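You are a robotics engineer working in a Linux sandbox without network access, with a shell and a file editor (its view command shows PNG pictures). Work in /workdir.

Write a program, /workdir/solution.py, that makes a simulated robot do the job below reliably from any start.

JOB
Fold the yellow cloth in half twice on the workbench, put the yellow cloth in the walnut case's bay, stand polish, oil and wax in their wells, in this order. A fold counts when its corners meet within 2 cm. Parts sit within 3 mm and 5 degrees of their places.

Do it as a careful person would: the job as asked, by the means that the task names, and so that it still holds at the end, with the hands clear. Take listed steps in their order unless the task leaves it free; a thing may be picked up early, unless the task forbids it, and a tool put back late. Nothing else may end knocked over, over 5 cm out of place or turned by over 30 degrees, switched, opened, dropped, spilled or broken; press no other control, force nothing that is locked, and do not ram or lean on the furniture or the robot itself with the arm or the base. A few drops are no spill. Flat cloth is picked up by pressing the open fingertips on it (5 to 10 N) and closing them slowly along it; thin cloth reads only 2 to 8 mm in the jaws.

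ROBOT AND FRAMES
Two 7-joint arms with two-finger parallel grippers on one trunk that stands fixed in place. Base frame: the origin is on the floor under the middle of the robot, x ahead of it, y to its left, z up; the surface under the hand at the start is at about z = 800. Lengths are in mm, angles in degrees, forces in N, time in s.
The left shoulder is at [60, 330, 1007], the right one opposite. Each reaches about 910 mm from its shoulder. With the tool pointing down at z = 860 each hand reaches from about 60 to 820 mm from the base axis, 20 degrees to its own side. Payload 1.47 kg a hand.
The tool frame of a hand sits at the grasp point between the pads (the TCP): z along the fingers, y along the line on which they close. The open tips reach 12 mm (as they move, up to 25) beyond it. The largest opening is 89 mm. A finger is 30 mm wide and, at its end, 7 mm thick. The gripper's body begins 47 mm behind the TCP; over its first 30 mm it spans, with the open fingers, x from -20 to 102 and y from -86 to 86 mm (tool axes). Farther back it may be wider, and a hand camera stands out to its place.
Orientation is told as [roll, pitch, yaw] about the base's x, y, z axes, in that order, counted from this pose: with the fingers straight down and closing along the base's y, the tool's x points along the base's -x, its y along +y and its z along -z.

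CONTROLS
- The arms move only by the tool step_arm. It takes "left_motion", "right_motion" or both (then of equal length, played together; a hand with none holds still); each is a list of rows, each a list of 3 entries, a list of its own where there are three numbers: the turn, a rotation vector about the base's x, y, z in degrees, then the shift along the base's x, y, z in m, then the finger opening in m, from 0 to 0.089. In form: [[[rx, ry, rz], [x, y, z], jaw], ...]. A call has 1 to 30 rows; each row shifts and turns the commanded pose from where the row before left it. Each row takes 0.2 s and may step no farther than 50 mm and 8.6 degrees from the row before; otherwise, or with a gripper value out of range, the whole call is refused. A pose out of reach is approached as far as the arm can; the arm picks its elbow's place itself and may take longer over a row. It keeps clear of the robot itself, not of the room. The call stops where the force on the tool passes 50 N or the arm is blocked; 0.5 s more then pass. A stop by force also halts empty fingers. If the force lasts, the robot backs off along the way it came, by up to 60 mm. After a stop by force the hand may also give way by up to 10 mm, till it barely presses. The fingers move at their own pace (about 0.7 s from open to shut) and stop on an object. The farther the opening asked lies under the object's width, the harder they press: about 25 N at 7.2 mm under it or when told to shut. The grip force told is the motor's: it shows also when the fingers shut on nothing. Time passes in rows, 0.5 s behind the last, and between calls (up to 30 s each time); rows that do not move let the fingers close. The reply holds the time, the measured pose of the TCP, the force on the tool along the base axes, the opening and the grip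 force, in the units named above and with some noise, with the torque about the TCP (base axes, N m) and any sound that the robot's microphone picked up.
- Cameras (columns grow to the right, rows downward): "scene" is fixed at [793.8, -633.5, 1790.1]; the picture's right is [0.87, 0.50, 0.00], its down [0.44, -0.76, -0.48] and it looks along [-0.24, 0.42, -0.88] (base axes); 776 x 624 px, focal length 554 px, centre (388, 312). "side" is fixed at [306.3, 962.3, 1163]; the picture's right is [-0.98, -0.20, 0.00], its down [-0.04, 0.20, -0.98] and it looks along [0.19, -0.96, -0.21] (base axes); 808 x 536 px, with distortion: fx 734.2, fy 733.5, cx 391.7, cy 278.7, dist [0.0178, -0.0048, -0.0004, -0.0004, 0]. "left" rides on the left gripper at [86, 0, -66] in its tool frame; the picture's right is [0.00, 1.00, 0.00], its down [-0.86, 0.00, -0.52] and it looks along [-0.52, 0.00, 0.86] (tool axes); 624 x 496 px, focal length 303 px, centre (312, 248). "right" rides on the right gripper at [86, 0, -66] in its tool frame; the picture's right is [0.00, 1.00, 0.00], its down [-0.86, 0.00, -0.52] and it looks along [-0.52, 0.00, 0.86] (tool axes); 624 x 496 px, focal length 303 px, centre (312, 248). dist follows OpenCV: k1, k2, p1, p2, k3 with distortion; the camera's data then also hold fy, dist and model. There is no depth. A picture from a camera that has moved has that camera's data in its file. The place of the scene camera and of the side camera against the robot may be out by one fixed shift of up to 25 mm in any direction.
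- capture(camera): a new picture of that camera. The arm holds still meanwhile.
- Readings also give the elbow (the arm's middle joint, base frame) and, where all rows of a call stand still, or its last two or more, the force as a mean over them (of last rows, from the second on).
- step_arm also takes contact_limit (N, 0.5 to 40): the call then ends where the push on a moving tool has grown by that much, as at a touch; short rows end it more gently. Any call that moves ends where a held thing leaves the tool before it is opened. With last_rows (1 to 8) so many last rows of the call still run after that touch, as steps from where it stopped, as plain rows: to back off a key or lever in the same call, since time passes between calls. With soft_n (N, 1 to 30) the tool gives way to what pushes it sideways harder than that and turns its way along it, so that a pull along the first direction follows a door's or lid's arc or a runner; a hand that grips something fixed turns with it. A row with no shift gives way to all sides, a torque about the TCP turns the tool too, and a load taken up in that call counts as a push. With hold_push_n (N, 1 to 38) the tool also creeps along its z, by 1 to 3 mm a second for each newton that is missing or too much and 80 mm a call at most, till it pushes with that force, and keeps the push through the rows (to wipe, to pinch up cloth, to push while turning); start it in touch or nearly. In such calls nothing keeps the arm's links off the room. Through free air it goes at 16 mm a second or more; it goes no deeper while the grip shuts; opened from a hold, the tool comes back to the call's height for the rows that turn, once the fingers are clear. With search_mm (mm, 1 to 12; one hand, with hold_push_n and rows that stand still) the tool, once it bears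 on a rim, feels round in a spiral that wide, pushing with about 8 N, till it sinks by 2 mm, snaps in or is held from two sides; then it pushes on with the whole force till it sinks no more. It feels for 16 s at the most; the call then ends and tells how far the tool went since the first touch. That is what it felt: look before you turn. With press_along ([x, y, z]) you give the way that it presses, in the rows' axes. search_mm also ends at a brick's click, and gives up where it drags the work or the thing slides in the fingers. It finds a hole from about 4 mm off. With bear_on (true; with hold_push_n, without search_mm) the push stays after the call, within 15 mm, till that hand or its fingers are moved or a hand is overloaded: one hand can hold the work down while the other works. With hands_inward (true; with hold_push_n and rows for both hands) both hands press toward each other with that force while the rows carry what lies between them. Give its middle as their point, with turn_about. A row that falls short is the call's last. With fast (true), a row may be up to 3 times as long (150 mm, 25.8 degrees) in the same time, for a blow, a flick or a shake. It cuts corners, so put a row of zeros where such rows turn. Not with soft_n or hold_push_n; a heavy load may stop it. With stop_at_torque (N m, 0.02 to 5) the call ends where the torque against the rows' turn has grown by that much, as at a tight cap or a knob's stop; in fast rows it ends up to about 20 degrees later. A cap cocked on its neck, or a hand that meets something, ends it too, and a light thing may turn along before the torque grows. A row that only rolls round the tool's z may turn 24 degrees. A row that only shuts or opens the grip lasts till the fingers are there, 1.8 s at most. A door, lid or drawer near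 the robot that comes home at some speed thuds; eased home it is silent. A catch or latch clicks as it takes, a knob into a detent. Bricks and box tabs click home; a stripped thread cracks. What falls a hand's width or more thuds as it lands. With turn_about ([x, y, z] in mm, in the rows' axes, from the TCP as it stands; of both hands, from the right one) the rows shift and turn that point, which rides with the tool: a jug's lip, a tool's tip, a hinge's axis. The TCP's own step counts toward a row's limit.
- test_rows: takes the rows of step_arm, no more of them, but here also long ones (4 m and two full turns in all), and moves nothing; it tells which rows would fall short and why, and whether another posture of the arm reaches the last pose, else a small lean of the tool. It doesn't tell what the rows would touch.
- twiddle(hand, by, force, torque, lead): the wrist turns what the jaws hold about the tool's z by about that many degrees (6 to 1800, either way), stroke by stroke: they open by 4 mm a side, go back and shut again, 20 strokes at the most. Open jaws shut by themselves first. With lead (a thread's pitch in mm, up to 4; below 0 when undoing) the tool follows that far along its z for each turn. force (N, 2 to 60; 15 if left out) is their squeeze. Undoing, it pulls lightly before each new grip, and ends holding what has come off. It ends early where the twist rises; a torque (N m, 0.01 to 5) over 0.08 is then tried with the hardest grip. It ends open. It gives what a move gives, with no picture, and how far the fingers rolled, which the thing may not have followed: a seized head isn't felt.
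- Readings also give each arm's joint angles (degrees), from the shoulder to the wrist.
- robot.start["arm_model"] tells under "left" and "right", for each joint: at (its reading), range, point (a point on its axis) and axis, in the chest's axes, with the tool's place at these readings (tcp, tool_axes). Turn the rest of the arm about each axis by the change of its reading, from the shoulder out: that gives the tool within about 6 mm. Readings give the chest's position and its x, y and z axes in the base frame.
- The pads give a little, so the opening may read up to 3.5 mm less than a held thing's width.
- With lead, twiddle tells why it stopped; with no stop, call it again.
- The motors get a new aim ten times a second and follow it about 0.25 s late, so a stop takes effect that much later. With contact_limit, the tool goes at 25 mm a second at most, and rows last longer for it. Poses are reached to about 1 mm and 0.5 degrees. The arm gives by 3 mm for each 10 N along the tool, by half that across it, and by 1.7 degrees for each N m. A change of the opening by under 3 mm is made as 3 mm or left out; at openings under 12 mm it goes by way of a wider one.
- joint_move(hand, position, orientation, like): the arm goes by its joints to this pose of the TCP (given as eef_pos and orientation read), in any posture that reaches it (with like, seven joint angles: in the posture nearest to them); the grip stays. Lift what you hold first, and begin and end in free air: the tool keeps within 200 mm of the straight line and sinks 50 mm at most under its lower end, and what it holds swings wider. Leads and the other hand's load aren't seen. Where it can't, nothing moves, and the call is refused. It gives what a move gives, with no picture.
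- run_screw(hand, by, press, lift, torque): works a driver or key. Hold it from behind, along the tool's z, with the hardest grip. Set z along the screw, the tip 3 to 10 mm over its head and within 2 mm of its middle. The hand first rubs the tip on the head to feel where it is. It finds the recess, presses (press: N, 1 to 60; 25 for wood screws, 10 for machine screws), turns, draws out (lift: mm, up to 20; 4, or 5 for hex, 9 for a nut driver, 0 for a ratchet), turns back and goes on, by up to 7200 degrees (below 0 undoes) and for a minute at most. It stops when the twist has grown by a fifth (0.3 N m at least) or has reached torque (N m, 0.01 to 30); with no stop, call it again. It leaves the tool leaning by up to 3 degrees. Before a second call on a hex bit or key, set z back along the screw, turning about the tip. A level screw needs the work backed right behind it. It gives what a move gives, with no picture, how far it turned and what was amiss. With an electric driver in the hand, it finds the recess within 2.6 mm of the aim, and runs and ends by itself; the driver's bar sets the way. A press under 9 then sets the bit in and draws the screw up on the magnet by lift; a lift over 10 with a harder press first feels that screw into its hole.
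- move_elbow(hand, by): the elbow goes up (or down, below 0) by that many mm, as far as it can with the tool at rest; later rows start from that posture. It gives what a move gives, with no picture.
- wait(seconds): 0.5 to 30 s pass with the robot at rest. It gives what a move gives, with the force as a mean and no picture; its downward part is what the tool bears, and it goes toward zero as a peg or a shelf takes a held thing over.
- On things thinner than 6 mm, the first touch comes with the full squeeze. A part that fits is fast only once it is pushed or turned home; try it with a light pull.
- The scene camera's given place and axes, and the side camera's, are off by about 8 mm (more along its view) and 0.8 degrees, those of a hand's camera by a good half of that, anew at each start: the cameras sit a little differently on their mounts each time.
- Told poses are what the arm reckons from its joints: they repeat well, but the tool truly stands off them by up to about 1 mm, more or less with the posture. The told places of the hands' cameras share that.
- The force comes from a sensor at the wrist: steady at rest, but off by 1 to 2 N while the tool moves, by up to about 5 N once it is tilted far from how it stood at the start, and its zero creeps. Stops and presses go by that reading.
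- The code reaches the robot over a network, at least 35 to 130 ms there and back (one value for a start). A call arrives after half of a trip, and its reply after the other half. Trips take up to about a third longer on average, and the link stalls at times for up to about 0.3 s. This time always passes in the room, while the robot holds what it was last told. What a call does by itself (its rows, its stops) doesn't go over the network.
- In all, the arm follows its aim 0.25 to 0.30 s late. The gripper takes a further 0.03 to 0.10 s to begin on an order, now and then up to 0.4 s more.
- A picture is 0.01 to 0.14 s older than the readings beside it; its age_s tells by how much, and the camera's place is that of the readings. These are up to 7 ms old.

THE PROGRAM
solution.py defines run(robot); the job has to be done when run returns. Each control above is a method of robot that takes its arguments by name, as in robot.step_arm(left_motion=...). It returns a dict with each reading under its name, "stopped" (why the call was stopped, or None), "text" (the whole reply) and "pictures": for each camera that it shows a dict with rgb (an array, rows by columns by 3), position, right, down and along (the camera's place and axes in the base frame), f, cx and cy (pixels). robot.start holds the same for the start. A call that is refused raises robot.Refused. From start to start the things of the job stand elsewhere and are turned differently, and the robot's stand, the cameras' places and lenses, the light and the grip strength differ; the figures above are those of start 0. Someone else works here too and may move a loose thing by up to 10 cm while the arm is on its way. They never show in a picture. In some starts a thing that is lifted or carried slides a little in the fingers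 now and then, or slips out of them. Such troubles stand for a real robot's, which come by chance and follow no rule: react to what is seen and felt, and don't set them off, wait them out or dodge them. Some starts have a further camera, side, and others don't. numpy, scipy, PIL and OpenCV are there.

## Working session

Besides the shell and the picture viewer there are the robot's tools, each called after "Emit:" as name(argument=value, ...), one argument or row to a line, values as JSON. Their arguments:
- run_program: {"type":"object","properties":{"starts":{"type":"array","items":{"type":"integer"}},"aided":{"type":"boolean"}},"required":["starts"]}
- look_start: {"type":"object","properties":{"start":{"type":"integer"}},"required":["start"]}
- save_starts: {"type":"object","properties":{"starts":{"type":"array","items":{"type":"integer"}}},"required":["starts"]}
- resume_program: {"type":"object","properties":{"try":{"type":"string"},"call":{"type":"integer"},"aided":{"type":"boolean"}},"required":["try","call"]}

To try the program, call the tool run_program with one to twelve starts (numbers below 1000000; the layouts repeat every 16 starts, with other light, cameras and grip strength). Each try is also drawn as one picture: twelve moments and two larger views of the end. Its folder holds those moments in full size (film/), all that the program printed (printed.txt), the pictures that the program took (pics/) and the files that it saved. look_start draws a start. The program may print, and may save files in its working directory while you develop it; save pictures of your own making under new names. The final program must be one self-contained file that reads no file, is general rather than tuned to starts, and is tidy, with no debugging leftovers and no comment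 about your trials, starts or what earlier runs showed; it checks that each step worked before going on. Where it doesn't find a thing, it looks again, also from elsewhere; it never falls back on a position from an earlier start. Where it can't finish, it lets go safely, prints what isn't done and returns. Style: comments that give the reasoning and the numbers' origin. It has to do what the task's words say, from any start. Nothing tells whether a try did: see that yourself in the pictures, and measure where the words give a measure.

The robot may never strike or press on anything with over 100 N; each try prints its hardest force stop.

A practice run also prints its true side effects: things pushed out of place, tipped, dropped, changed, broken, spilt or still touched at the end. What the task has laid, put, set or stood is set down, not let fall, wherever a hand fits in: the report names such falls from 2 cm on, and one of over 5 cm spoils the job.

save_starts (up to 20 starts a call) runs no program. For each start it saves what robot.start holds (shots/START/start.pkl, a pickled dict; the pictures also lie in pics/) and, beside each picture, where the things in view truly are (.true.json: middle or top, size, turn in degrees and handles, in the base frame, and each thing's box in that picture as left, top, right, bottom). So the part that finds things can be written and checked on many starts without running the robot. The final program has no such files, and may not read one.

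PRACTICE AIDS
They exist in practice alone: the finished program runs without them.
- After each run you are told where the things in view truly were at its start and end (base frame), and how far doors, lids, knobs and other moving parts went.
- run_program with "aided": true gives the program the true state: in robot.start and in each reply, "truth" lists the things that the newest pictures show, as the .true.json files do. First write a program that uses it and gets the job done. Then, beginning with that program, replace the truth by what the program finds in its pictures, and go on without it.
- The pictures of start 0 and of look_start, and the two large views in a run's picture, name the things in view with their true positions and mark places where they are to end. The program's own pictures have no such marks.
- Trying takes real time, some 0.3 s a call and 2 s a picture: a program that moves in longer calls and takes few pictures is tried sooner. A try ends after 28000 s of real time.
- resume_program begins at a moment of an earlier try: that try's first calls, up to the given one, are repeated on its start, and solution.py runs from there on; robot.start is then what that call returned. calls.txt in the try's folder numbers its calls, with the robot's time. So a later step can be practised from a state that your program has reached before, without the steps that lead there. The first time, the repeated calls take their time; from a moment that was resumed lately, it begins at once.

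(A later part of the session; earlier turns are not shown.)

```bash
cd /workdir && cat mk.sh && wc -l parts/*.py && cat x3.py && cat parts/f_cloth.py
```

```text
#!/bin/bash
# mk.sh experiment.py ["extra code"]
( cat parts/a_core.py parts/dev.py parts/dev2.py parts/c_see.py parts/d_rigid.py parts/e_shop.py parts/f_cloth.py parts/g_*.py 2>/dev/null; echo "$2"; cat $1 ) > solution.py; python3 -m pyflakes solution.py 2>/dev/null | grep -v imported; python3 -c "import ast;ast.parse(open('solution.py').read())"
  334 parts/a_core.py
  139 parts/c_see.py
  110 parts/d_rigid.py
   24 parts/dev.py
   23 parts/dev2.py
   83 parts/e_shop.py
  450 parts/f_cloth.py
  176 parts/g_parts.py
 1339 total
def run(robot):
    robot=SPY[0]=Spy(robot)
    variants(robot,until=[470],again=[330])
    shop=Shop(robot); shop.survey(); f=Folder(shop)
    try:
        f.fold_and_stow()
        Stower(shop).stand_all(); log('DONE')
    except Exception as e:
        import traceback; log('unfinished',traceback.format_exc())


def outward_of(hand):
    return 1 if hand == "left" else -1


def span(side):
    return np.linalg.norm(side.end - side.start)


def corners_of(sides):
    """Each corner's place, and the direction in which it points."""
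    return [(sides[k].start, unit(sides[k].outward + sides[k - 1].outward)) for k in range(4)]


def strain(spots):
    """By how many millimetres upright hands would have to overreach to get to these spots."""
    return sum(max(stretch(hand, at(spot, REST), DOWN) - 630, 0) for hand, spot in spots.items())


class Folder:
    """Spreads the cloth, folds it twice and draws it into the bay."""
    HELD = 0.9          # a pleat of one layer reads 1.9 mm in the jaws, empty jaws about 0

    def __init__(self, shop):
        self.shop, self.arms = shop, shop.arms
        # The cloth is worked on left of the case, as near the robot's middle as there is room.
        self.edge = shop.case[1] + CASE[0] / 2
        self.spot = vec(shop.front + 180, max(self.edge + 215, 0))
        self.place = self.spot + vec(170, 200)
        self.held, self.missed = [], []     # where the hands last let go, and where they got no hold
        self.view = None                    # the newest picture of the cloth
        self.chance = np.random.default_rng(0)

    def outline(self, distance=480, z=BENCH + 3):
        """The cloth's whole outline, seen from above where it was last known to be."""
        looks, partial = [self.place] + [self.spot + vec(100, y) for y in (0, 300, -300)], None
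        for _ in range(7):
            if not looks:
                break
            target = looks.pop(0)
            hand = "left" if target[1] > self.spot[1] + 120 else "right"
            self.view = self.shop.look(hand, at(target, z), distance)
            found, whole = cloth_outline(self.view, target, z, self.shop.front)
            if found is not None:
                self.place = rectangle(found)[0]
                if whole or partial is not None and distance > 520:
                    shot(self.view, found, z)  #D
                    return evenly(found)
                looks.insert(0, self.place)
                partial = found
            distance = 520 if distance < 520 else 540
        raise Unfinished("the cloth was not found")

    def reach_down(self, plan):
        """Moves the hands that are named, and keeps the other one out of their way."""
        idle = {hand: [self.shop.aside(hand, self.spot[1] - 100)] for hand in HANDS if hand not in plan}
        return self.arms.travel({**plan, **idle})

    @staticmethod
    def above(hand, spot, yaw):
        """Where the TCP has to be for the fingertips to come down on a spot."""
        return spot - TIP * leaned(hand, at(spot, REST), euler(0, 0, yaw))[:2, 2]

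    def pinch(self, spots, yaws, width, push=6):
        """Presses the open fingertips on the cloth and shuts them. Tells whether all hands hold it."""
        arms = self.arms
        if not self.reach_down({hand: [dict(p=at(self.above(hand, spot, yaws[hand]), 890), roll=0, pitch=0,
                                            yaw=yaws[hand], jaw=width)] for hand, spot in spots.items()}):
            self.missed += spots.values()
            return False
        # Over the case the height is not known, so there the hands feel their way down.
        feel = any(on_case(spot, self.shop.case, CASE + width + 40) for spot in spots.values())
        arms.move({hand: [dict(z=836, pace=5 if feel else 28)] for hand in spots}, **(dict(contact_limit=5) if feel else {}))
        arms.move({hand: [dict(rows=6)] for hand in spots}, hold_push_n=push)
        arms.move({hand: [dict(jaw=0, rows=2)] for hand in spots}, hold_push_n=push)
        arms.move({hand: [dict(z=arms.position(hand)[2] + 16)] for hand in spots})
        empty = [spot for hand, spot in spots.items() if arms.width(hand) < self.HELD]
        if empty:
            self.missed += empty
            self.let_go(spots)
        return not empty

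    def let_go(self, hands, jaw=36):
        self.arms.move({hand: [dict(jaw=jaw), dict(z=self.arms.aim[hand][2] + 75, pace=38)] for hand in hands})

    def take_back(self, hands):
        """After a mishap on the way, lowers the cloth onto the bench wherever it is held."""
        log('TAKEBACK')  #D
        aim = self.arms.aim
        shift = vec(self.spot[0] - np.mean([aim[hand][0] for hand in hands]), 0)
        self.arms.travel({hand: [dict(z=1150), dict(p=at(aim[hand][:2] + shift, 1150)), dict(z=REST + 24, pace=30)]
                          for hand in hands})
        self.place = self.spot

    def swing(self, middle, z):
        """Brings both hands up to z, then side by side about `middle`. They keep their distance and
        turn with the line between them. Tells whether both arrive with the cloth; if not, it is put down."""
        left, right = (self.arms.aim[hand] for hand in HANDS)
        start, between = (left[:2] + right[:2]) / 2, left[:2] - right[:2]
        angle, half = wrap(90 - heading(between)), np.linalg.norm(between) / 2
        legs = 1 + int(abs(angle) / 15)
        arrived = self.arms.travel({hand: [dict(z=z, pace=40)] + [
            dict(p=at(start + (middle - start) * t + outward_of(hand) * half * direction(heading(between) + angle * t), z),
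                 yaw=self.arms.aim[hand][5] + angle * t, pace=40) for t in np.arange(1, legs + 1) / legs]
            for hand in HANDS}, laden=True)
        if arrived and min(map(self.arms.width, HANDS)) > self.HELD:
            return True
        self.take_back(HANDS)
        self.let_go(HANDS)
        return False

    def sweep(self, hands, toward, way):
        """Takes the hands through (distance along `toward`, height of the fingertips) pairs."""
        arms = self.arms
        arrived = arms.travel({hand: [dict(rows=2)] + [dict(p=at(arms.aim[hand][:2] + toward * s, REST + h), pace=28)
                                                       for s, h in way] for hand in hands})
        if not arrived and max(arms.position(hand)[2] for hand in hands) > REST + 40:
            self.take_back(hands)
        self.held, self.missed = [arms.aim[hand][:2].copy() for hand in hands], []

    def lay(self, hands, toward, length, run, height=8):
        """Lays down what hangs `length` long from the fingertips while the hands go `run` along
        `toward`. The hem is drawn along as it touches, so that it trails and is not tucked under."""
        self.sweep(hands, toward, ((0.6 * (run - length) + 15, length - 20), (run - 35, height + 22), (run, height)))

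    def draw_on(self, hands, length, run, height=8):
        """Lowers what hangs `length` long from the fingertips in front of the bench, and draws it
        `run` far on over the edge. The edge combs out corners that are turned under."""
        high = length - 70
        self.sweep(hands, vec(1, 0), ((0, high), (high + GAP, max(0.2 * high + 12, height)), (run, height)))

    def smooth(self, corners, floor=BENCH):
        """Strokes shut fingertips out toward corners, given as {hand: (place, outward)}, and presses these flat."""
        arms, plan = self.arms, {}
        for hand, (place, outward) in corners.items():
            yaw = arms.yaw_for(hand, place, 0, period=1, prefer=180 + 90 * outward_of(hand))
            end = self.above(hand, place - outward * 14, yaw)
            plan[hand] = [dict(p=at(end - outward * 60, 890), roll=0, pitch=0, yaw=yaw, jaw=0),
                          dict(z=floor + TIP + 9, pace=28), dict(p=at(end, floor + TIP + 7), pace=14)]
        self.reach_down(plan)
        arms.move({hand: [dict(rows=5)] for hand in corners}, hold_push_n=3)
        arms.move({hand: [dict(z=890, pace=35)] for hand in corners})

    def smooth_all(self, corners):
        """Smooths the corners, two at a time where the hands have room."""
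        corners = sorted(corners, key=lambda corner: -corner[0][0])
        while corners:
            pair = sorted(corners[:2], key=lambda corner: -corner[0][1])
            if len(pair) == 2 and pair[0][0][1] - pair[1][0][1] > 230:
                self.smooth(dict(zip(HANDS, pair)))
                del corners[:2]
            else:
                corner = corners.pop(0)
                self.smooth({"left" if corner[0][1] > 120 else "right": corner})

    def doubt(self, place):
        return sum(np.linalg.norm(place - spot) < 60 for spot in self.missed)

    def trailed(self, place):
        """What hung lowest is most often a corner, and lies farthest from where the hands let go."""
        return min([250] + [np.linalg.norm(place - p) for p in self.held]) / 250

    def hang(self, tip):
        """Hangs the cloth from one tip and lays it down at full length: its own corners then jut out."""
        doubt = self.doubt(tip.place)
        spot = tip.place + tip.inward * (27 + 12 * doubt)
        yaw = self.arms.yaw_for("left", spot, heading(tip.inward) + 90 + 70 * doubt, prefer=150)
        if self.pinch({"left": spot}, {"left": yaw}, 44):
            toward = direction(80)
            self.arms.travel({"left": [dict(z=1050), dict(p=at(self.spot - toward * 235, 1225), yaw=170)]})
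            self.lay(["left"], toward, 370, 430)
            self.let_go(["left"])
            self.place = self.spot

    def shake_out(self, spots, outward, is_hem):
        """Lifts the cloth by two spots near its rim, which lies `outward` of them, and lays it down."""
        arms = self.arms
        line = 90 + wrap(heading(spots["left"] - spots["right"]) - 90)
        yaws = {hand: arms.yaw_for(hand, spots[hand], line, prefer=line + flip) for hand, flip in zip(HANDS, (180, 0))}
        log('ROUND', is_hem, int(line))  #D
        if not self.pinch(spots, yaws, 36):
            return
        # The side that was lifted leads, so the cloth keeps its face and the tail is not turned over.
        onward = outward @ direction(line - 90) > 0
        toward, length = vec(1 if onward else -1, 0), CLOTH - 30 if is_hem else 295
        back, height = 12, 24
        start = self.shop.front + (-GAP if onward else 425)
        run = GAP + length + 15 if onward else 330
        if not self.swing(vec(start, self.spot[1]), REST + length + 25):
            return
        if not is_hem:
            slack = (390 - arms.aim["left"][1] + arms.aim["right"][1]) / 2
            arms.move({hand: [dict(p=arms.aim[hand][:3] + vec(0, outward_of(hand) * slack, 0), pace=10)]
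                       for hand in HANDS}, contact_limit=3)
            arms.move({hand: [dict(p=arms.aim[hand][:3] - vec(0, outward_of(hand) * 4, 0))] for hand in HANDS})
        log('LAY', toward[0])  #D
        if onward:
            self.draw_on(HANDS, length, run, height)
        else:
            self.lay(HANDS, toward, length, run, height)
        # The tail lands on a move backward, so that it trails too. Then the fingers open while they
        # press, the reverse of a pinch, and draw the pleat and the slack flat.
        arms.move({hand: [dict(p=at(arms.aim[hand][:2] - toward * back, 833), pace=8)] for hand in HANDS})
        arms.move({hand: [dict(rows=5)] for hand in HANDS}, hold_push_n=4)
        arms.move({hand: [dict(p=arms.aim[hand][:3] + at(toward * 20, -1.5), jaw=40, rows=5),
                          dict(p=arms.aim[hand][:3] + at(toward * (back + 32), -1.5), pace=9)] for hand in HANDS}, hold_push_n=4)
        arms.move({hand: [dict(z=900, pace=38)] for hand in HANDS})
        self.place = self.spot

    def best_tips(self, rim, found, stale):
        """The two tips most likely to be neighbouring corners of the cloth: their score, the hands'
        spots, and which way the cloth ends. The longer nothing was gained, the more chance decides."""
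        pairs = [(0.0, None, None)]
        for ends in itertools.combinations(sorted(found, key=lambda tip: -tip.place[1]), 2):
            # Deep in a square tip two corners may lie on one another; a pinch there takes the upper.
            spots = {hand: tip.place + tip.inward * (33 + 10 * self.doubt(tip.place) + stale * self.chance.uniform(0, 10))
                     for hand, tip in zip(HANDS, ends)}
            between, apart = spots["left"] - spots["right"], np.linalg.norm(ends[0].place - ends[1].place)
            # Side by side the hands need 115 mm; one behind the other, a camera points inward.
            if apart > 420 or np.linalg.norm(between) < (120 if 70 < heading(between) < 135 else 195):
                continue
            off = min(bulge(rim, *ends), bulge(rim, *ends[::-1]))
            score = (sum(tip.square + 0.5 * self.trailed(tip.place) - 0.5 * self.doubt(tip.place) for tip in ends)
                     + 0.8 * np.exp(-((apart - 280) / 35) ** 2) - min(off, 90) / 150 - strain(spots) / 60
                     + (0.2 + 0.5 * stale) * self.chance.random())
            pairs.append((score, spots, sum(spots.values()) / 2 - rim.mean(0)))
        return max(pairs, key=lambda pair: pair[0])

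    def best_hem(self, sides, stale):
        """Of a nearly open cloth, the hands' spots at the side to lift it by, and that side's outward.
        A flap drops open only where it hangs lowest, so this is a whole side across from the faults."""
        options = []
        for side, across in zip(sides, sides[2:] + sides[:2]):
            along = unit(side.end - side.start)
            ends = [side.end - along * 27, side.start + along * 27]
            near = side.outward[0] < -0.7
            spots = {hand: end - side.outward * (30 + 5 * self.doubt(end))
                     for hand, end in zip(HANDS, ends[::-1] if near else ends)}
            # A corner that stays bunched however often it hangs is taken in hand instead.
            faults = (sum(across.blunt) - sum(side.blunt)) * (1 if stale < 3 else self.chance.uniform(-1.5, 1))
            score = (-abs(span(side) - CLOTH) / 15 - side.wobble / 8 + faults / 15
                     + sum(0.7 * self.trailed(end) - self.doubt(end) for end in ends) - 0.4 * near
                     - strain(spots) / 40 + (0.2 + 0.5 * stale) * self.chance.random())
            options.append((score, spots, side.outward))
        return max(options, key=lambda option: option[0])[1:]

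    def spread(self):
        """Lifts, lays and smooths the cloth until it lies flat. Gives its four sides."""
        best, stale, smoothed = 0.0, 0, False
        for attempt in range(30):
            rim = self.outline()
            sides, share = four_sides(rim), area(rim) / CLOTH ** 2
            stale = 0 if share > best + 0.03 else min(stale + (not smoothed), 3)
            best = max(best, share)
            nearly_open = sides and share > 0.7 and min(map(span, sides)) > 190 and max(side.wobble for side in sides) < 22
            if sides: log('flat?', share, [int(span(s)) for s in sides], [int(s.wobble) for s in sides], [int(s.blunt[0]) for s in sides])  #D
            if nearly_open and share > 0.93:
                short = CLOTH - min(map(span, sides))
                blunt = max(max(side.blunt[0], side.wobble) for side in sides)
                if max(short, blunt) < (10 + attempt / 3 if smoothed else 5.5):
                    # The cardboard begins 240 mm behind the front edge; no pinch takes across its step.
                    beyond = max(sides, key=lambda side: -side.outward[1])
                    beyond = (beyond.start[0] + beyond.end[0]) / 2 - self.shop.front - 185
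                    if beyond < 20:
                        return sides
                    log('TUG', beyond)  #D
                    self.tug(sides, beyond)
                    continue
                if short < 24 and blunt < 17 + 3 * stale and not smoothed:
                    log('SMOOTHING')  #D
                    self.smooth_all(corners_of(sides))
                    smoothed = True
                    continue
            smoothed = False
            if self.arms.now['time'] > V['until']: break  #D
            if nearly_open:
                self.shake_out(*self.best_hem(sides, stale), True)
                continue
            found = tips(rim)
            score, spots, outward = self.best_tips(rim, found, stale)
            if score > (0.2 if self.held else 1.5):
                self.shake_out(spots, outward, False)
            else:
                middle = rim.mean(0)
                self.hang(max(found, key=lambda tip: tip.square + np.linalg.norm(tip.place - middle) / 200 + self.trailed(tip.place)
                              - 0.4 * self.doubt(tip.place) + self.chance.random() / 3))
        raise Unfinished("the cloth could not be spread")

    def tug(self, sides, by):
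        """Presses on the two near corners and draws the flat cloth `by` mm toward the robot."""
        arms, near = self.arms, min(sides, key=lambda side: side.outward[0])
        inward = unit(near.end - near.start) * 25
        spots = dict(zip(HANDS, (near.start + inward, near.end - inward)))
        self.reach_down({hand: [dict(p=at(spot - near.outward * 25, 890), roll=0, pitch=0, jaw=0,
                                     yaw=180 + 90 * outward_of(hand)), dict(z=833, pace=28)] for hand, spot in spots.items()})
        arms.move({hand: [dict(rows=6)] for hand in HANDS}, hold_push_n=5)
        arms.move({hand: [dict(p=arms.aim[hand][:3] - vec(by, 0, 1.5), pace=9)] for hand in HANDS}, hold_push_n=5)
        arms.move({hand: [dict(z=890, pace=35)] for hand in HANDS})
        self.place = self.place - vec(by, 0)

    def fold_once(self, sides):
        """Lifts the cloth by the middles of its left and right hem, so that both halves hang, and
        draws them onto the bench together. Tells whether that went as planned."""
        spots = {}
        for hand in HANDS:
            side = max(sides, key=lambda side: outward_of(hand) * side.outward[1])
            spots[hand] = (side.start + side.end) / 2 - side.outward * 18
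        line = heading(spots["left"] - spots["right"])
        log('M1')  #D
        if not (self.pinch(spots, {"left": line + 180, "right": line}, 40)
                and self.swing(vec(self.shop.front - GAP, np.clip(self.edge + 90, 0, 40)), 985)):
            return False
        self.draw_on(HANDS, 130, GAP + 195)
        self.let_go(HANDS)
        self.place = np.mean(self.held, 0) - vec(60, 0)
        log('FOLD1')  #D
        return True

    def folded(self, times, z=BENCH + 5):
        """The cloth's sides if it lies neatly with so many folds, else None."""
        sides = four_sides(self.outline(400 if times == 1 else 320, z))
        tell('seen%d' % times, sides)  #D
        if not sides:
            return None
        first = max(range(4), key=lambda k: sides[k].outward[0])
        sides = sides[first:] + sides[:first]
        misses = [span(side) - size for side, size in zip(sides, (CLOTH / times, CLOTH / 2) * 2)]
        if max(np.abs(misses)) > 17 or max(side.wobble for side in sides) > 10 or max(sides[2].blunt) > 11:
            log('REJECT')  #D
            if times == 2 and z < 810 and max(np.abs(misses)) < 25: return sides  #D
            return None
        return sides

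    def scoop(self, corner, outward):
        """Takes all layers at a corner with the right hand. A pinch would slide the upper ones over the
        lower, so one fingertip pins them while the other comes in along the bare bench and pushes
        them up. Tells whether the hand holds them."""
        arms, width, yaw = self.arms, 48, heading(outward) + 270
        # The hand leans just enough for the outer fingertip to reach the bench.
        axes = turn(at(left_of(outward) * 2.5, 0)) @ euler(0, 0, yaw)
        p = corner - outward * (width / 2 - 8) - 23 * axes[:2, 2]
        if not self.reach_down({"right": [dict(angles(axes, yaw), p=at(p, 890), jaw=width), dict(z=834, pace=28)]}):
            return False
        arms.move({"right": [dict(rows=9)]}, hold_push_n=14)
        # The hand moves on by half of what the jaws close, a row ahead of them as it is slower to follow.
        arms.move({"right": [dict(p=arms.aim["right"][:3] - at(outward * min(4 * (k + 1), width / 2 - 1.5), 0),
                                  jaw=max(width - 8 * k, 0)) for k in range(width // 8 + 2)]}, hold_push_n=14)
        arms.move({"right": [dict(z=848, pace=12)]})
        return arms.width("right") > self.HELD

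    def unroll(self, outward, floor):
        """Lets go of a scooped corner: one fingertip strokes it over, to where it belongs."""
        start = self.arms.aim["right"][:2].copy()
        self.arms.move({"right": [dict(z=floor + TIP + 6, pace=5)]}, contact_limit=6)
        self.arms.move({"right": [dict(p=at(start + outward * 9, floor + TIP + 6), jaw=22, rows=2),
                                  dict(p=at(start + outward * 16, floor + TIP + 24), pace=7),
                                  dict(p=at(start + outward * 50, floor + TIP + 24), pace=7), dict(z=900, pace=25)]})

    def fold_again(self):
        """Lifts the folded cloth by the middles of its hems and its spine, and draws both halves
        onto the bench together. Tells whether that went as planned."""
        arms, sides = self.arms, self.folded(1)
        if not sides:
            return False
        spine, hem = ((side.start + side.end) / 2 for side in sides[::2])
        along, plan = unit(spine - hem), {}
        yaw = 180 + heading(along)
        redraw(mode=[(25, 0), (25, 0), (14, -7)], W=[30, 34], push=[12, 18], double=[0, 0, 1])  #D
        log('M2', {'v_': '%s,%g,%g,%g' % (V['mode'][0], V['W'], V['push'], V['double'])})  #D
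        for hand, spot, lean in (("left", hem + along * V['mode'][1] - left_of(along) * 1, V['mode'][0]), ("right", spine - along * 5, -max(15, 34 - V['mode'][0]))):
            axes = turn(at(-left_of(along) * lean, 0)) @ euler(0, 0, yaw)
            p = at(spot, BENCH) - TIP * axes[:, 2] + np.sign(lean) * 15 * axes[:, 0]
            plan[hand] = [dict(angles(axes, yaw), p=p + UP * 60, jaw=V['W']), dict(p=p - axes[:, 2] * 8, pace=25)]
        if not self.reach_down(plan):
            return False
        arms.move({hand: [dict(rows=7)] for hand in HANDS}, hold_push_n=V['push'])
        for k in range(3):
            arms.move({hand: [dict(jaw=0, rows=2)] for hand in HANDS}, hold_push_n=V['push'])
            log('SHUT', [(arms.width(h), int(arms.now[h + '_grasp_force'])) for h in HANDS])  #D
            if arms.width("left") > 2.5 and k >= V['double'] or k == 2:
                break
            arms.move({hand: [dict(z=arms.position(hand)[2] + 8, pace=8)] for hand in HANDS})
            arms.move({"left": [dict(jaw=24, rows=2), dict(p=plan["left"][1]["p"], pace=8)]})
            arms.move({"left": [dict(rows=6)]}, hold_push_n=6)
            arms.move({"left": [dict(jaw=0, rows=2)]}, hold_push_n=6)
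            log('SHUT2', [(arms.width(h), int(arms.now[h + '_grasp_force'])) for h in HANDS])  #D
            break
        arms.move({hand: [dict(z=880, pace=15)] for hand in HANDS})
        log('UP', [(arms.width(h), int(arms.now[h + '_grasp_force'])) for h in HANDS]); self.shop.robot.capture(camera='left')  #D
        if not self.swing(vec(self.shop.front - GAP, np.clip(self.edge + 90, 0, 40)), 985):
            return False
        self.draw_on(HANDS, 130, GAP + 195, 12)
        self.let_go(HANDS)
        self.place = np.mean(self.held, 0) - vec(60, 0)
        log('FOLD2')  #D
        return True

    def stow(self):
        """Draws the folded cloth over the case's rim into the bay, by the corner where both folds
        meet. Tells whether it lies there, still folded; if not, it is taken out again."""
        arms = self.arms
        for _ in range(3):
            sides = self.folded(2)
            if not sides:
                return False
            self.shop.overview()
            corner, lead = corners_of(sides)[0]
            log('CARRY')  #D
            if self.scoop(corner, lead):
                break
            self.unroll(lead, BENCH)
        else:
            return False
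        case, start = self.shop.case, arms.aim["right"][:2].copy()
        goal, last = placed(BAY_MIDDLE + 42, case), direction(case[2] + 45)
        along = unit(goal - start)
        arms.travel({"right": [dict(z=846, roll=0, pitch=0), dict(p=at(start + along * 30, 868), pace=15),
                               dict(p=at(start + along * 120, 868), yaw=270 + heading(along), pace=18),
                               dict(p=at(goal - last * 40, 868), pace=18),
                               dict(p=at(goal, 862), yaw=270 + heading(last), pace=10)]})
        self.unroll(last, CASE_FLOOR)
        self.place = placed(BAY_MIDDLE, case)
        self.shop.overview()
        log('STOWED')  #D
        sides = self.folded(2, CASE_FLOOR + 6)
        if sides and on_case(np.array([side.start for side in sides]), self.shop.case, BAY + 6, BAY_MIDDLE).all():
            if arms.now['time'] > V['again']: return True  #D
        self.take_out()
        return False

    def take_out(self):
        """Lifts the cloth off the case by its middle and lays it on the bench."""
        for _ in range(3):
            spot = self.outline(400, CASE_FLOOR).mean(0)
            if not on_case(spot, self.shop.case, CASE + 120):
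                return
            log('TAKEOUT')  #D
            if self.pinch({"right": spot}, {"right": 180}, 60):
                start = vec(self.spot[0] - 40, self.spot[1] - 150)
                self.arms.travel({"right": [dict(z=1150, pace=30), dict(p=at(start, 1150))]})
                self.lay(["right"], vec(0, 1), 250, 280)
                self.let_go(["right"])
                self.place = self.spot

    def fold_and_stow(self):
        for _ in range(7):
            if self.fold_once(self.spread()) and self.fold_again() and self.stow():
                return
        raise Unfinished("the cloth does not lie folded in the bay")
```

```bash
cd /workdir && cat parts/a_core.py parts/dev.py parts/dev2.py
```

```text
import itertools
import re
from collections import namedtuple

import cv2
import numpy as np
from scipy.ndimage import gaussian_filter1d, minimum_filter1d
from scipy.optimize import least_squares
from scipy.spatial.transform import Rotation

HANDS = ("left", "right")
SHOULDER = {"left": np.array([60.0, 330.0, 1007.0]), "right": np.array([60.0, -330.0, 1007.0])}
DOWN = np.diag([-1.0, 1.0, -1.0])   # tool axes at roll = pitch = yaw = 0
UP = np.array([0.0, 0.0, 1.0])
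CAMERA = np.array([86.0, 0.0, -66.0])
OPEN = 89.0
TIP = 25.0          # the nearly shut fingertips lie this far beyond the TCP
BENCH, CARDBOARD = 800.0, 804.0
REST = BENCH + TIP  # the TCP's height when the fingertips touch the bench
CLOTH = 289.0
GAP = 30.0          # the hanging cloth, some 30 mm thick, is lowered this far in front of the bench
# The case's own frame: first along its length toward the wells, then away from the robot.
CASE, BAY, BAY_MIDDLE = np.array([284.0, 200.0]), np.array([190.0, 184.0]), np.array([-40.0, 0.0])
CASE_TOP, CASE_FLOOR = 832.0, 812.0
# Heights count from a part's foot: `shoulder` is where its colour shows from above, `grip` where the
# TCP takes it so that the fingertips end above the case and the gripper's body above the other parts.
Part = namedtuple("Part", "name width height cap shoulder grip well seat colour")
PARTS = (Part("polish", 35.0, 100.0, 19.3, 74.0, 62.0, 37.4, (99.3, 67.7), (-0.2, 0.37, 1.0)),
         Part("oil", 27.0, 85.0, 19.3, 60.0, 64.0, 29.4, (99.3, 9.7), (-1.0, -0.55, -0.35)),
         Part("wax", 48.0, 37.0, 47.3, 37.0, 45.0, 50.5, (99.3, -60.3), (-0.2, -0.14, -0.45)))


def vec(*values):
    return np.array(values, float)


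def unit(v):
    return v / max(np.linalg.norm(v), 1e-9)


def at(xy, z):
    return vec(xy[0], xy[1], z)


def heading(v):
    return float(np.degrees(np.arctan2(v[1], v[0])))


def direction(degrees):
    return vec(np.cos(np.radians(degrees)), np.sin(np.radians(degrees)))


def left_of(v):
    return vec(-v[1], v[0])


def wrap(degrees, period=360.0):
    return (degrees + period / 2) % period - period / 2


def euler(roll, pitch, yaw):
    return Rotation.from_euler("xyz", [roll, pitch, yaw], degrees=True).as_matrix() @ DOWN


def angles(axes, yaw):
    """Roll, pitch and yaw of the tool's axes, the yaw being counted near the given one."""
    roll, pitch, turned = Rotation.from_matrix(axes @ DOWN).as_euler("xyz", degrees=True)
    return dict(roll=roll, pitch=pitch, yaw=yaw + wrap(turned - yaw))


def turn(rotvec):
    return Rotation.from_rotvec(rotvec, degrees=True).as_matrix()


def turn_between(a, b):
    return Rotation.from_matrix(b @ a.T).as_rotvec(degrees=True)


def stretch(hand, p, axes):
    """Distance from the shoulder to the wrist. By the arm model the wrist lies 247 mm behind
    the TCP and 76 mm beside the tool's axis, and at most 649 mm from the shoulder."""
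    back = p - 247 * axes[:, 2] - SHOULDER[hand]
    along = back @ axes[:, 2]
    return np.hypot(along, np.linalg.norm(back - along * axes[:, 2]) - 76)


def leaned(hand, p, axes):
    """The tool's axes, leaned just enough to keep the wrist in easy reach: no farther than 630 mm
    from the shoulder, and no nearer than 165, as the elbow is fully bent at about 150."""
    out = unit((p - SHOULDER[hand])[:2])
    wanted = np.clip(stretch(hand, p, axes), 165, 630)
    sense = np.sign(stretch(hand, p, axes) - wanted)
    hinge = vec(out[1], -out[0], 0) * sense
    low, high = 0.0, 70.0
    for _ in range(10 if sense else 0):
        middle = (low + high) / 2
        if sense * (stretch(hand, p, turn(hinge * middle) @ axes) - wanted) > 0:
            low = middle
        else:
            high = middle
    return turn(hinge * high) @ axes


def azimuth(hand, p):
    return heading(np.asarray(p)[:2] - SHOULDER[hand][:2])


class Arms:
    """Moves the two hands through way points and keeps the newest readings.

    A hand's aim is the array x, y, z, roll, pitch, yaw, jaw. The yaw is not wrapped: the last
    joint's stop lies where the yaw equals the hand's azimuth from its shoulder, so yaws are kept
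    between that and a full turn more, and a move never winds through the stop."""
    FIELDS = {"roll": 3, "pitch": 4, "yaw": 5, "jaw": 6}

    def __init__(self, robot):
        self.robot, self.now = robot, robot.start
        self.aim, self.sent, self.left_over = {}, {}, {}
        for hand in HANDS:
            p, (roll, pitch, yaw) = self.position(hand), self.now[hand + "_orientation"]
            joint = self.now[hand + "_joint angles"][6] * (1 if hand == "left" else -1)
            guess = azimuth(hand, p) + 180 + joint
            jaw = 0.0 if self.width(hand) < 12 else min(OPEN, self.width(hand))
            self.aim[hand] = vec(*p, roll, pitch, guess + wrap(yaw - guess), jaw)
            self.sent[hand] = (p, self.axes(hand))

    def position(self, hand):
        return vec(*self.now[hand + "_eef_pos"])

    def axes(self, hand):
        return euler(*self.now[hand + "_orientation"])

    def force(self, hand):
        return vec(*self.now[hand + "_force"])

    def width(self, hand):
        return self.now[hand + "_gripper_width"]

    def way(self, hand, points):
        aims = [self.aim[hand].copy()]
        for point in points:
            aim = aims[-1].copy()
            if "p" in point:
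                aim[:3] = point["p"]
            if "z" in point:
                aim[2] = point["z"]
            for name, index in self.FIELDS.items():
                aim[index] = point.get(name, aim[index])
            aims.append(aim)
        return aims

    @staticmethod
    def pose(hand, aim):
        return aim[:3].copy(), leaned(hand, aim[:3], euler(*aim[3:6]))

    def leg(self, hand, start, a, b, count):
        """Poses and openings of `count` even rows from aim a to aim b; the hand is at `start`."""
        first = self.pose(hand, a)
        shift, twist = start[0] - first[0], turn_between(first[1], start[1])
        steps = []
        for t in np.arange(1, count + 1) / count:
            aim = a + (b - a) * t
            p, axes = self.pose(hand, aim)
            steps.append((p + shift * (1 - t), turn(twist * (1 - t)) @ axes, aim))
        return steps

    @staticmethod
    def rows(start, steps):
        rows, (p, axes) = [], start
        for q, new, aim in steps:
            rows.append([turn_between(axes, new).tolist(), ((q - p) / 1000).tolist(),
                         float(np.clip(aim[6], 0, OPEN)) / 1000])
            p, axes = q, new
        return rows

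    def move(self, plan, pace=48.0, spin=8.4, **options):
        """plan: {hand: [way point, ...]}, the hands' way points being reached together. A way
        point names what changes (p, z, roll, pitch, yaw, jaw) and may set its own pace (mm a row)
        or least number of rows. Returns why the move stopped, or None. `left_over` then holds the
        way points that were not reached."""
        legs = max(len(points) for points in plan.values())
        plan = {hand: list(points) + [{}] * (legs - len(points)) for hand, points in plan.items()}
        aims = {hand: self.way(hand, points) for hand, points in plan.items()}
        steps, ends = {hand: [] for hand in plan}, []
        for k in range(legs):
            count = max(points[k].get("rows", 1) for points in plan.values())
            longest = min(points[k].get("pace", pace) for points in plan.values())
            starts = {hand: steps[hand][-1][:2] if k else self.sent[hand] for hand in plan}
            while True:
                new = {hand: self.leg(hand, starts[hand], aims[hand][k], aims[hand][k + 1], count)
                       for hand in plan}
                excess = max(max(np.linalg.norm(row[0]) / spin, 1000 * np.linalg.norm(row[1]) / longest)
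                             for hand in plan for row in self.rows(starts[hand], new[hand]))
                if excess <= 1.0001:
                    break
                count = max(count + 1, int(count * excess))
            for hand in plan:
                steps[hand] += new[hand]
            ends.append(count + (ends[-1] if ends else 0))
        rows = {hand: self.rows(self.sent[hand], steps[hand]) for hand in plan}
        stopped, done = None, ends[-1]
        for first in range(0, ends[-1], 30):
            self.now = self.robot.step_arm(
                **{hand + "_motion": rows[hand][first:first + 30] for hand in plan}, **options)
            stopped = self.now["stopped"]
            if stopped:
                row = re.search(r"row (\d+)", stopped)
                done = min(first + int(row.group(1)), ends[-1]) if row else first + 1
                break
        reached = int(np.searchsorted(ends, done))
        self.left_over = {hand: [dict(point, p=aim[:3], **{name: aim[i] for name, i in self.FIELDS.items()})
                                 for point, aim in zip(plan[hand][reached:], aims[hand][reached + 1:])]
                          for hand in plan}
        for hand in plan:
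            *self.sent[hand], self.aim[hand] = steps[hand][done - 1]
            # After a stop, or short of a pose, the robot counts on from where the tool is. Under
            # load the tool stands off its order by up to 0.3 mm for each newton.
            slack = 2.0 + 0.5 * np.linalg.norm(self.force(hand))
            astray = np.linalg.norm(self.position(hand) - self.sent[hand][0]) > slack
            askew = np.linalg.norm(turn_between(self.axes(hand), self.sent[hand][1])) > slack * 0.6
            if "hold_push_n" in options and not stopped:
                self.aim[hand][2] = self.sent[hand][0][2] = self.position(hand)[2] - 0.6 * options["hold_push_n"]
            elif stopped or astray or askew:
                self.sent[hand] = (self.position(hand), self.axes(hand))
                self.aim[hand][:3] = self.position(hand)
        return stopped

    def raise_elbows(self):
        """An elbow creeps out sideways as its hand circles near the shoulder, and would sink onto
        things on the bench. Upright it stands about 290 mm above the shoulder."""
        for hand in HANDS:
            elbow = vec(*self.now[hand + "_elbow"]) - SHOULDER[hand]
            if elbow[2] < 215 and abs(elbow[:2] @ direction(azimuth(hand, self.position(hand)) + 90)) > 140:
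                log('ELBOW', hand, elbow)  #D
                self.now = self.robot.move_elbow(hand=hand, by=float(min(290 - elbow[2], 150)))
                log('ELBOW now', vec(*self.now[hand + "_elbow"]) - SHOULDER[hand])  #D

    def travel(self, plan, laden=False):
        """A move through free air that goes on where a hand falls short or, unless it is to
        arrive `laden`, loses its load. Tells whether the hands arrived."""
        self.raise_elbows()
        goals = {hand: self.pose(hand, self.way(hand, points)[-1]) for hand, points in plan.items()}
        for _ in range(4):
            stopped = self.move(plan)
            if stopped and (laden or "left the tool" not in stopped):
                return False
            if not stopped and all(np.linalg.norm(self.position(hand) - p) < 3.5
                                   and np.linalg.norm(turn_between(self.axes(hand), axes)) < 2.5
                                   for hand, (p, axes) in goals.items()):
                return True
            plan = self.left_over
        return False

    def yaw_for(self, hand, p, yaw, period=180.0, prefer=None):
        """Of the yaws that equal `yaw` up to `period`, the one nearest to `prefer` (the present
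        one if not given) among those at least 20 degrees off the last joint's stop."""
        middle = azimuth(hand, p) + 180
        prefer = self.aim[hand][5] if prefer is None else prefer
        options = middle + wrap(yaw - middle, period) + period * np.arange(-360 // period, 360 // period + 1)
        return float(min(options, key=lambda y: (max(abs(y - middle), 160), abs(y - prefer))))


class View:
    """A picture with its camera; maps between pixels and points of the base frame."""

    def __init__(self, picture, correction=None):
        self.picture, self.rgb = picture, np.ascontiguousarray(picture["rgb"])
        self.origin = np.array(picture["position"], float)
        self.axes = np.array([picture[k] for k in ("right", "down", "along")], float).T
        self.matrix = np.array([[picture["f"], 0, picture["cx"]],
                                [0, picture.get("fy", picture["f"]), picture["cy"]], [0, 0, 1]], float)
        self.dist = np.array(picture.get("dist", np.zeros(5)), float)
        if correction is not None:
            self.origin = self.origin + self.axes @ correction[:3]
            self.axes = self.axes @ turn(correction[3:6])

    def pixels(self, points):
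        local = (np.asarray(points, float) - self.origin) @ self.axes
        depth = np.maximum(local[..., 2], 1e-3)
        x, y = local[..., 0] / depth, local[..., 1] / depth
        k1, k2, p1, p2, k3 = self.dist
        r2 = np.minimum(x * x + y * y, 4.0)
        gain = 1 + r2 * (k1 + r2 * (k2 + r2 * k3))
        x, y = (x * gain + 2 * p1 * x * y + p2 * (r2 + 2 * x * x),
                y * gain + p1 * (r2 + 2 * y * y) + 2 * p2 * x * y)
        return np.stack([x, y], -1) * np.diag(self.matrix)[:2] + self.matrix[:2, 2]

    def rays(self, pixels):
        flat = cv2.undistortPoints(np.asarray(pixels, float).reshape(-1, 1, 2), self.matrix, self.dist)
        return np.c_[flat[:, 0], np.ones(len(flat))] @ self.axes.T

    def hidden(self):
        """The pixels that a hand's own open fingers and body cover: what is dark and joined to
        the picture's lower rim, and the lowest rows."""
        rows = len(self.rgb)
        dark = (cv2.GaussianBlur(self.rgb, (0, 0), 1.5).max(2) < 0.42 * np.percentile(self.rgb.max(2), 80))
        dark[:rows // 2] = False
        dark[int(0.88 * rows):] = True
        _, labels = cv2.connectedComponents(dark.astype(np.uint8))
        return cv2.dilate((labels == labels[-1, 0]).astype(np.uint8), np.ones((5, 5))) > 0

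    def clear(self):
        """1 where the picture shows the room, away from its rim and the hand; else 0."""
        return cv2.erode((~self.hidden()).astype(np.float32), np.ones((7, 7)), borderValue=0)

    def on_plane(self, pixels, z):
        rays = self.rays(pixels)
        return self.origin[:2] + rays[:, :2] * ((z - self.origin[2]) / rays[:, 2])[:, None]


class Grid:
    """A map of a level rectangle, seen from above with x up and y to the left."""

    def __init__(self, centre, half, step=1.0):
        half = np.broadcast_to(half, 2)
        self.top, self.step = np.asarray(centre, float)[:2] + half, step
        self.shape = tuple((2 * half / step).astype(int) + 1)

    def places(self, cells):
        """Base x, y of (column, row) cells."""
        return self.top - np.asarray(cells, float)[..., ::-1] * self.step

    def cells(self, places):
        return ((self.top - np.asarray(places, float)[..., :2]) / self.step)[..., ::-1]

    def all_places(self):
        return self.places(np.stack(np.meshgrid(np.arange(self.shape[1]), np.arange(self.shape[0])), -1))

    def draw(self, view, z, image=None):
        """The view's picture, or an image of its size, as it falls on the plane at height z."""
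        places = self.all_places()
        pixels = view.pixels(np.dstack([places, np.full(self.shape, z)])).astype(np.float32)
        return cv2.remap(view.rgb if image is None else image, pixels[..., 0], pixels[..., 1], cv2.INTER_LINEAR)


import time as _time
_LOG=open('log.txt','w')
def log(*a):
    print(*[np.round(x,1).tolist() if isinstance(x,np.ndarray) else (round(float(x),2) if isinstance(x,(float,np.floating)) else x) for x in a],file=_LOG,flush=True)
class Spy:
    def __init__(s,r):
        s.r=r; s.start=r.start; s.Refused=r.Refused; s.T={}; s.n=0; s.note(r.start)
    def note(s,r):
        for x in r.get('truth',[]) or []: s.T[x['name']]=x
    def corners(s): return np.array(s.T['yellow cloth']['own_corners'])
    def __getattr__(s,name):
        f=getattr(s.r,name)
        def call(**kw):
            t=_time.time(); l=f(**kw); s.n+=1; s.note(l)
            if name=='capture':
                c=[x for x in l.get('truth',[]) or [] if x['name']=='yellow cloth']
                log('#%d cap'%s.n,kw['camera'],*([np.array(c[0]['own_corners']).astype(int).tolist(),c[0]['lies_open'],c[0]['top_z']] if c else []))
            elif 'time' in l:
                hs=[h for h in HANDS if h+'_motion' in kw or kw.get('hand')==h] or HANDS
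                extra=[x[:150] for x in l['text'].split('\n') if not x.startswith(('stops so far',' stops so far','left','right','time','chest','stopped'))]
                log('#%d t=%.1f(%.0fs)'%(s.n,l['time'],_time.time()-t),*['%s%s %s F%s w%.1f g%.0f|'%(h[0],l[h+'_eef_pos'],[int(round(v)) for v in l[h+'_orientation']],l[h+'_force'],l[h+'_gripper_width'],l[h+'_grasp_force']) for h in hs],(l['stopped'] or '')[:90],*extra)
            return l
        return call
_SHOTS=[0]; SPY=[None]
def shot(view,found,z=803):
    G=Grid(rectangle(found)[0],215); im=G.draw(view,z)[:,:,::-1].copy()
    try:
        C=SPY[0].corners()
        for i,q in enumerate(C): cv2.putText(im,str(i),tuple(G.cells(q).astype(int)+[3,-3]),0,0.6,(255,0,0),2); cv2.circle(im,tuple(G.cells(q).astype(int)),2,(255,0,0),-1)
        log('  dist',*['%d%d:%d'%(i,j,np.linalg.norm(C[i]-C[j])) for i in range(4) for j in range(i) if np.linalg.norm(C[i]-C[j])<110])
    except KeyError: pass
    cv2.putText(im,'#%d'%SPY[0].n,(5,425),0,0.7,(255,255,255),2)
    cv2.imwrite('L%02d.png'%_SHOTS[0],im); _SHOTS[0]+=1
def variants(robot,**options):
    import zlib
    rng=np.random.default_rng(zlib.crc32(robot.start['pictures']['scene']['rgb'].tobytes()))
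    _RNG[0]=rng; V.update({k:v[rng.integers(len(v))] for k,v in options.items()}); log("V",V)
V={}

def redraw(**options):
    V.update({k:v[_RNG[0].integers(len(v))] for k,v in options.items()})
_RNG=[None]
def tell(tag,sides):
    if sides:
        k=max(range(4),key=lambda k:sides[k].outward[0]); sides=sides[k:]+sides[:k]
        log(tag,[int(span(s)) for s in sides],[int(s.wobble) for s in sides],[int(s.blunt[0]) for s in sides],int(heading(sides[0].outward)))
```

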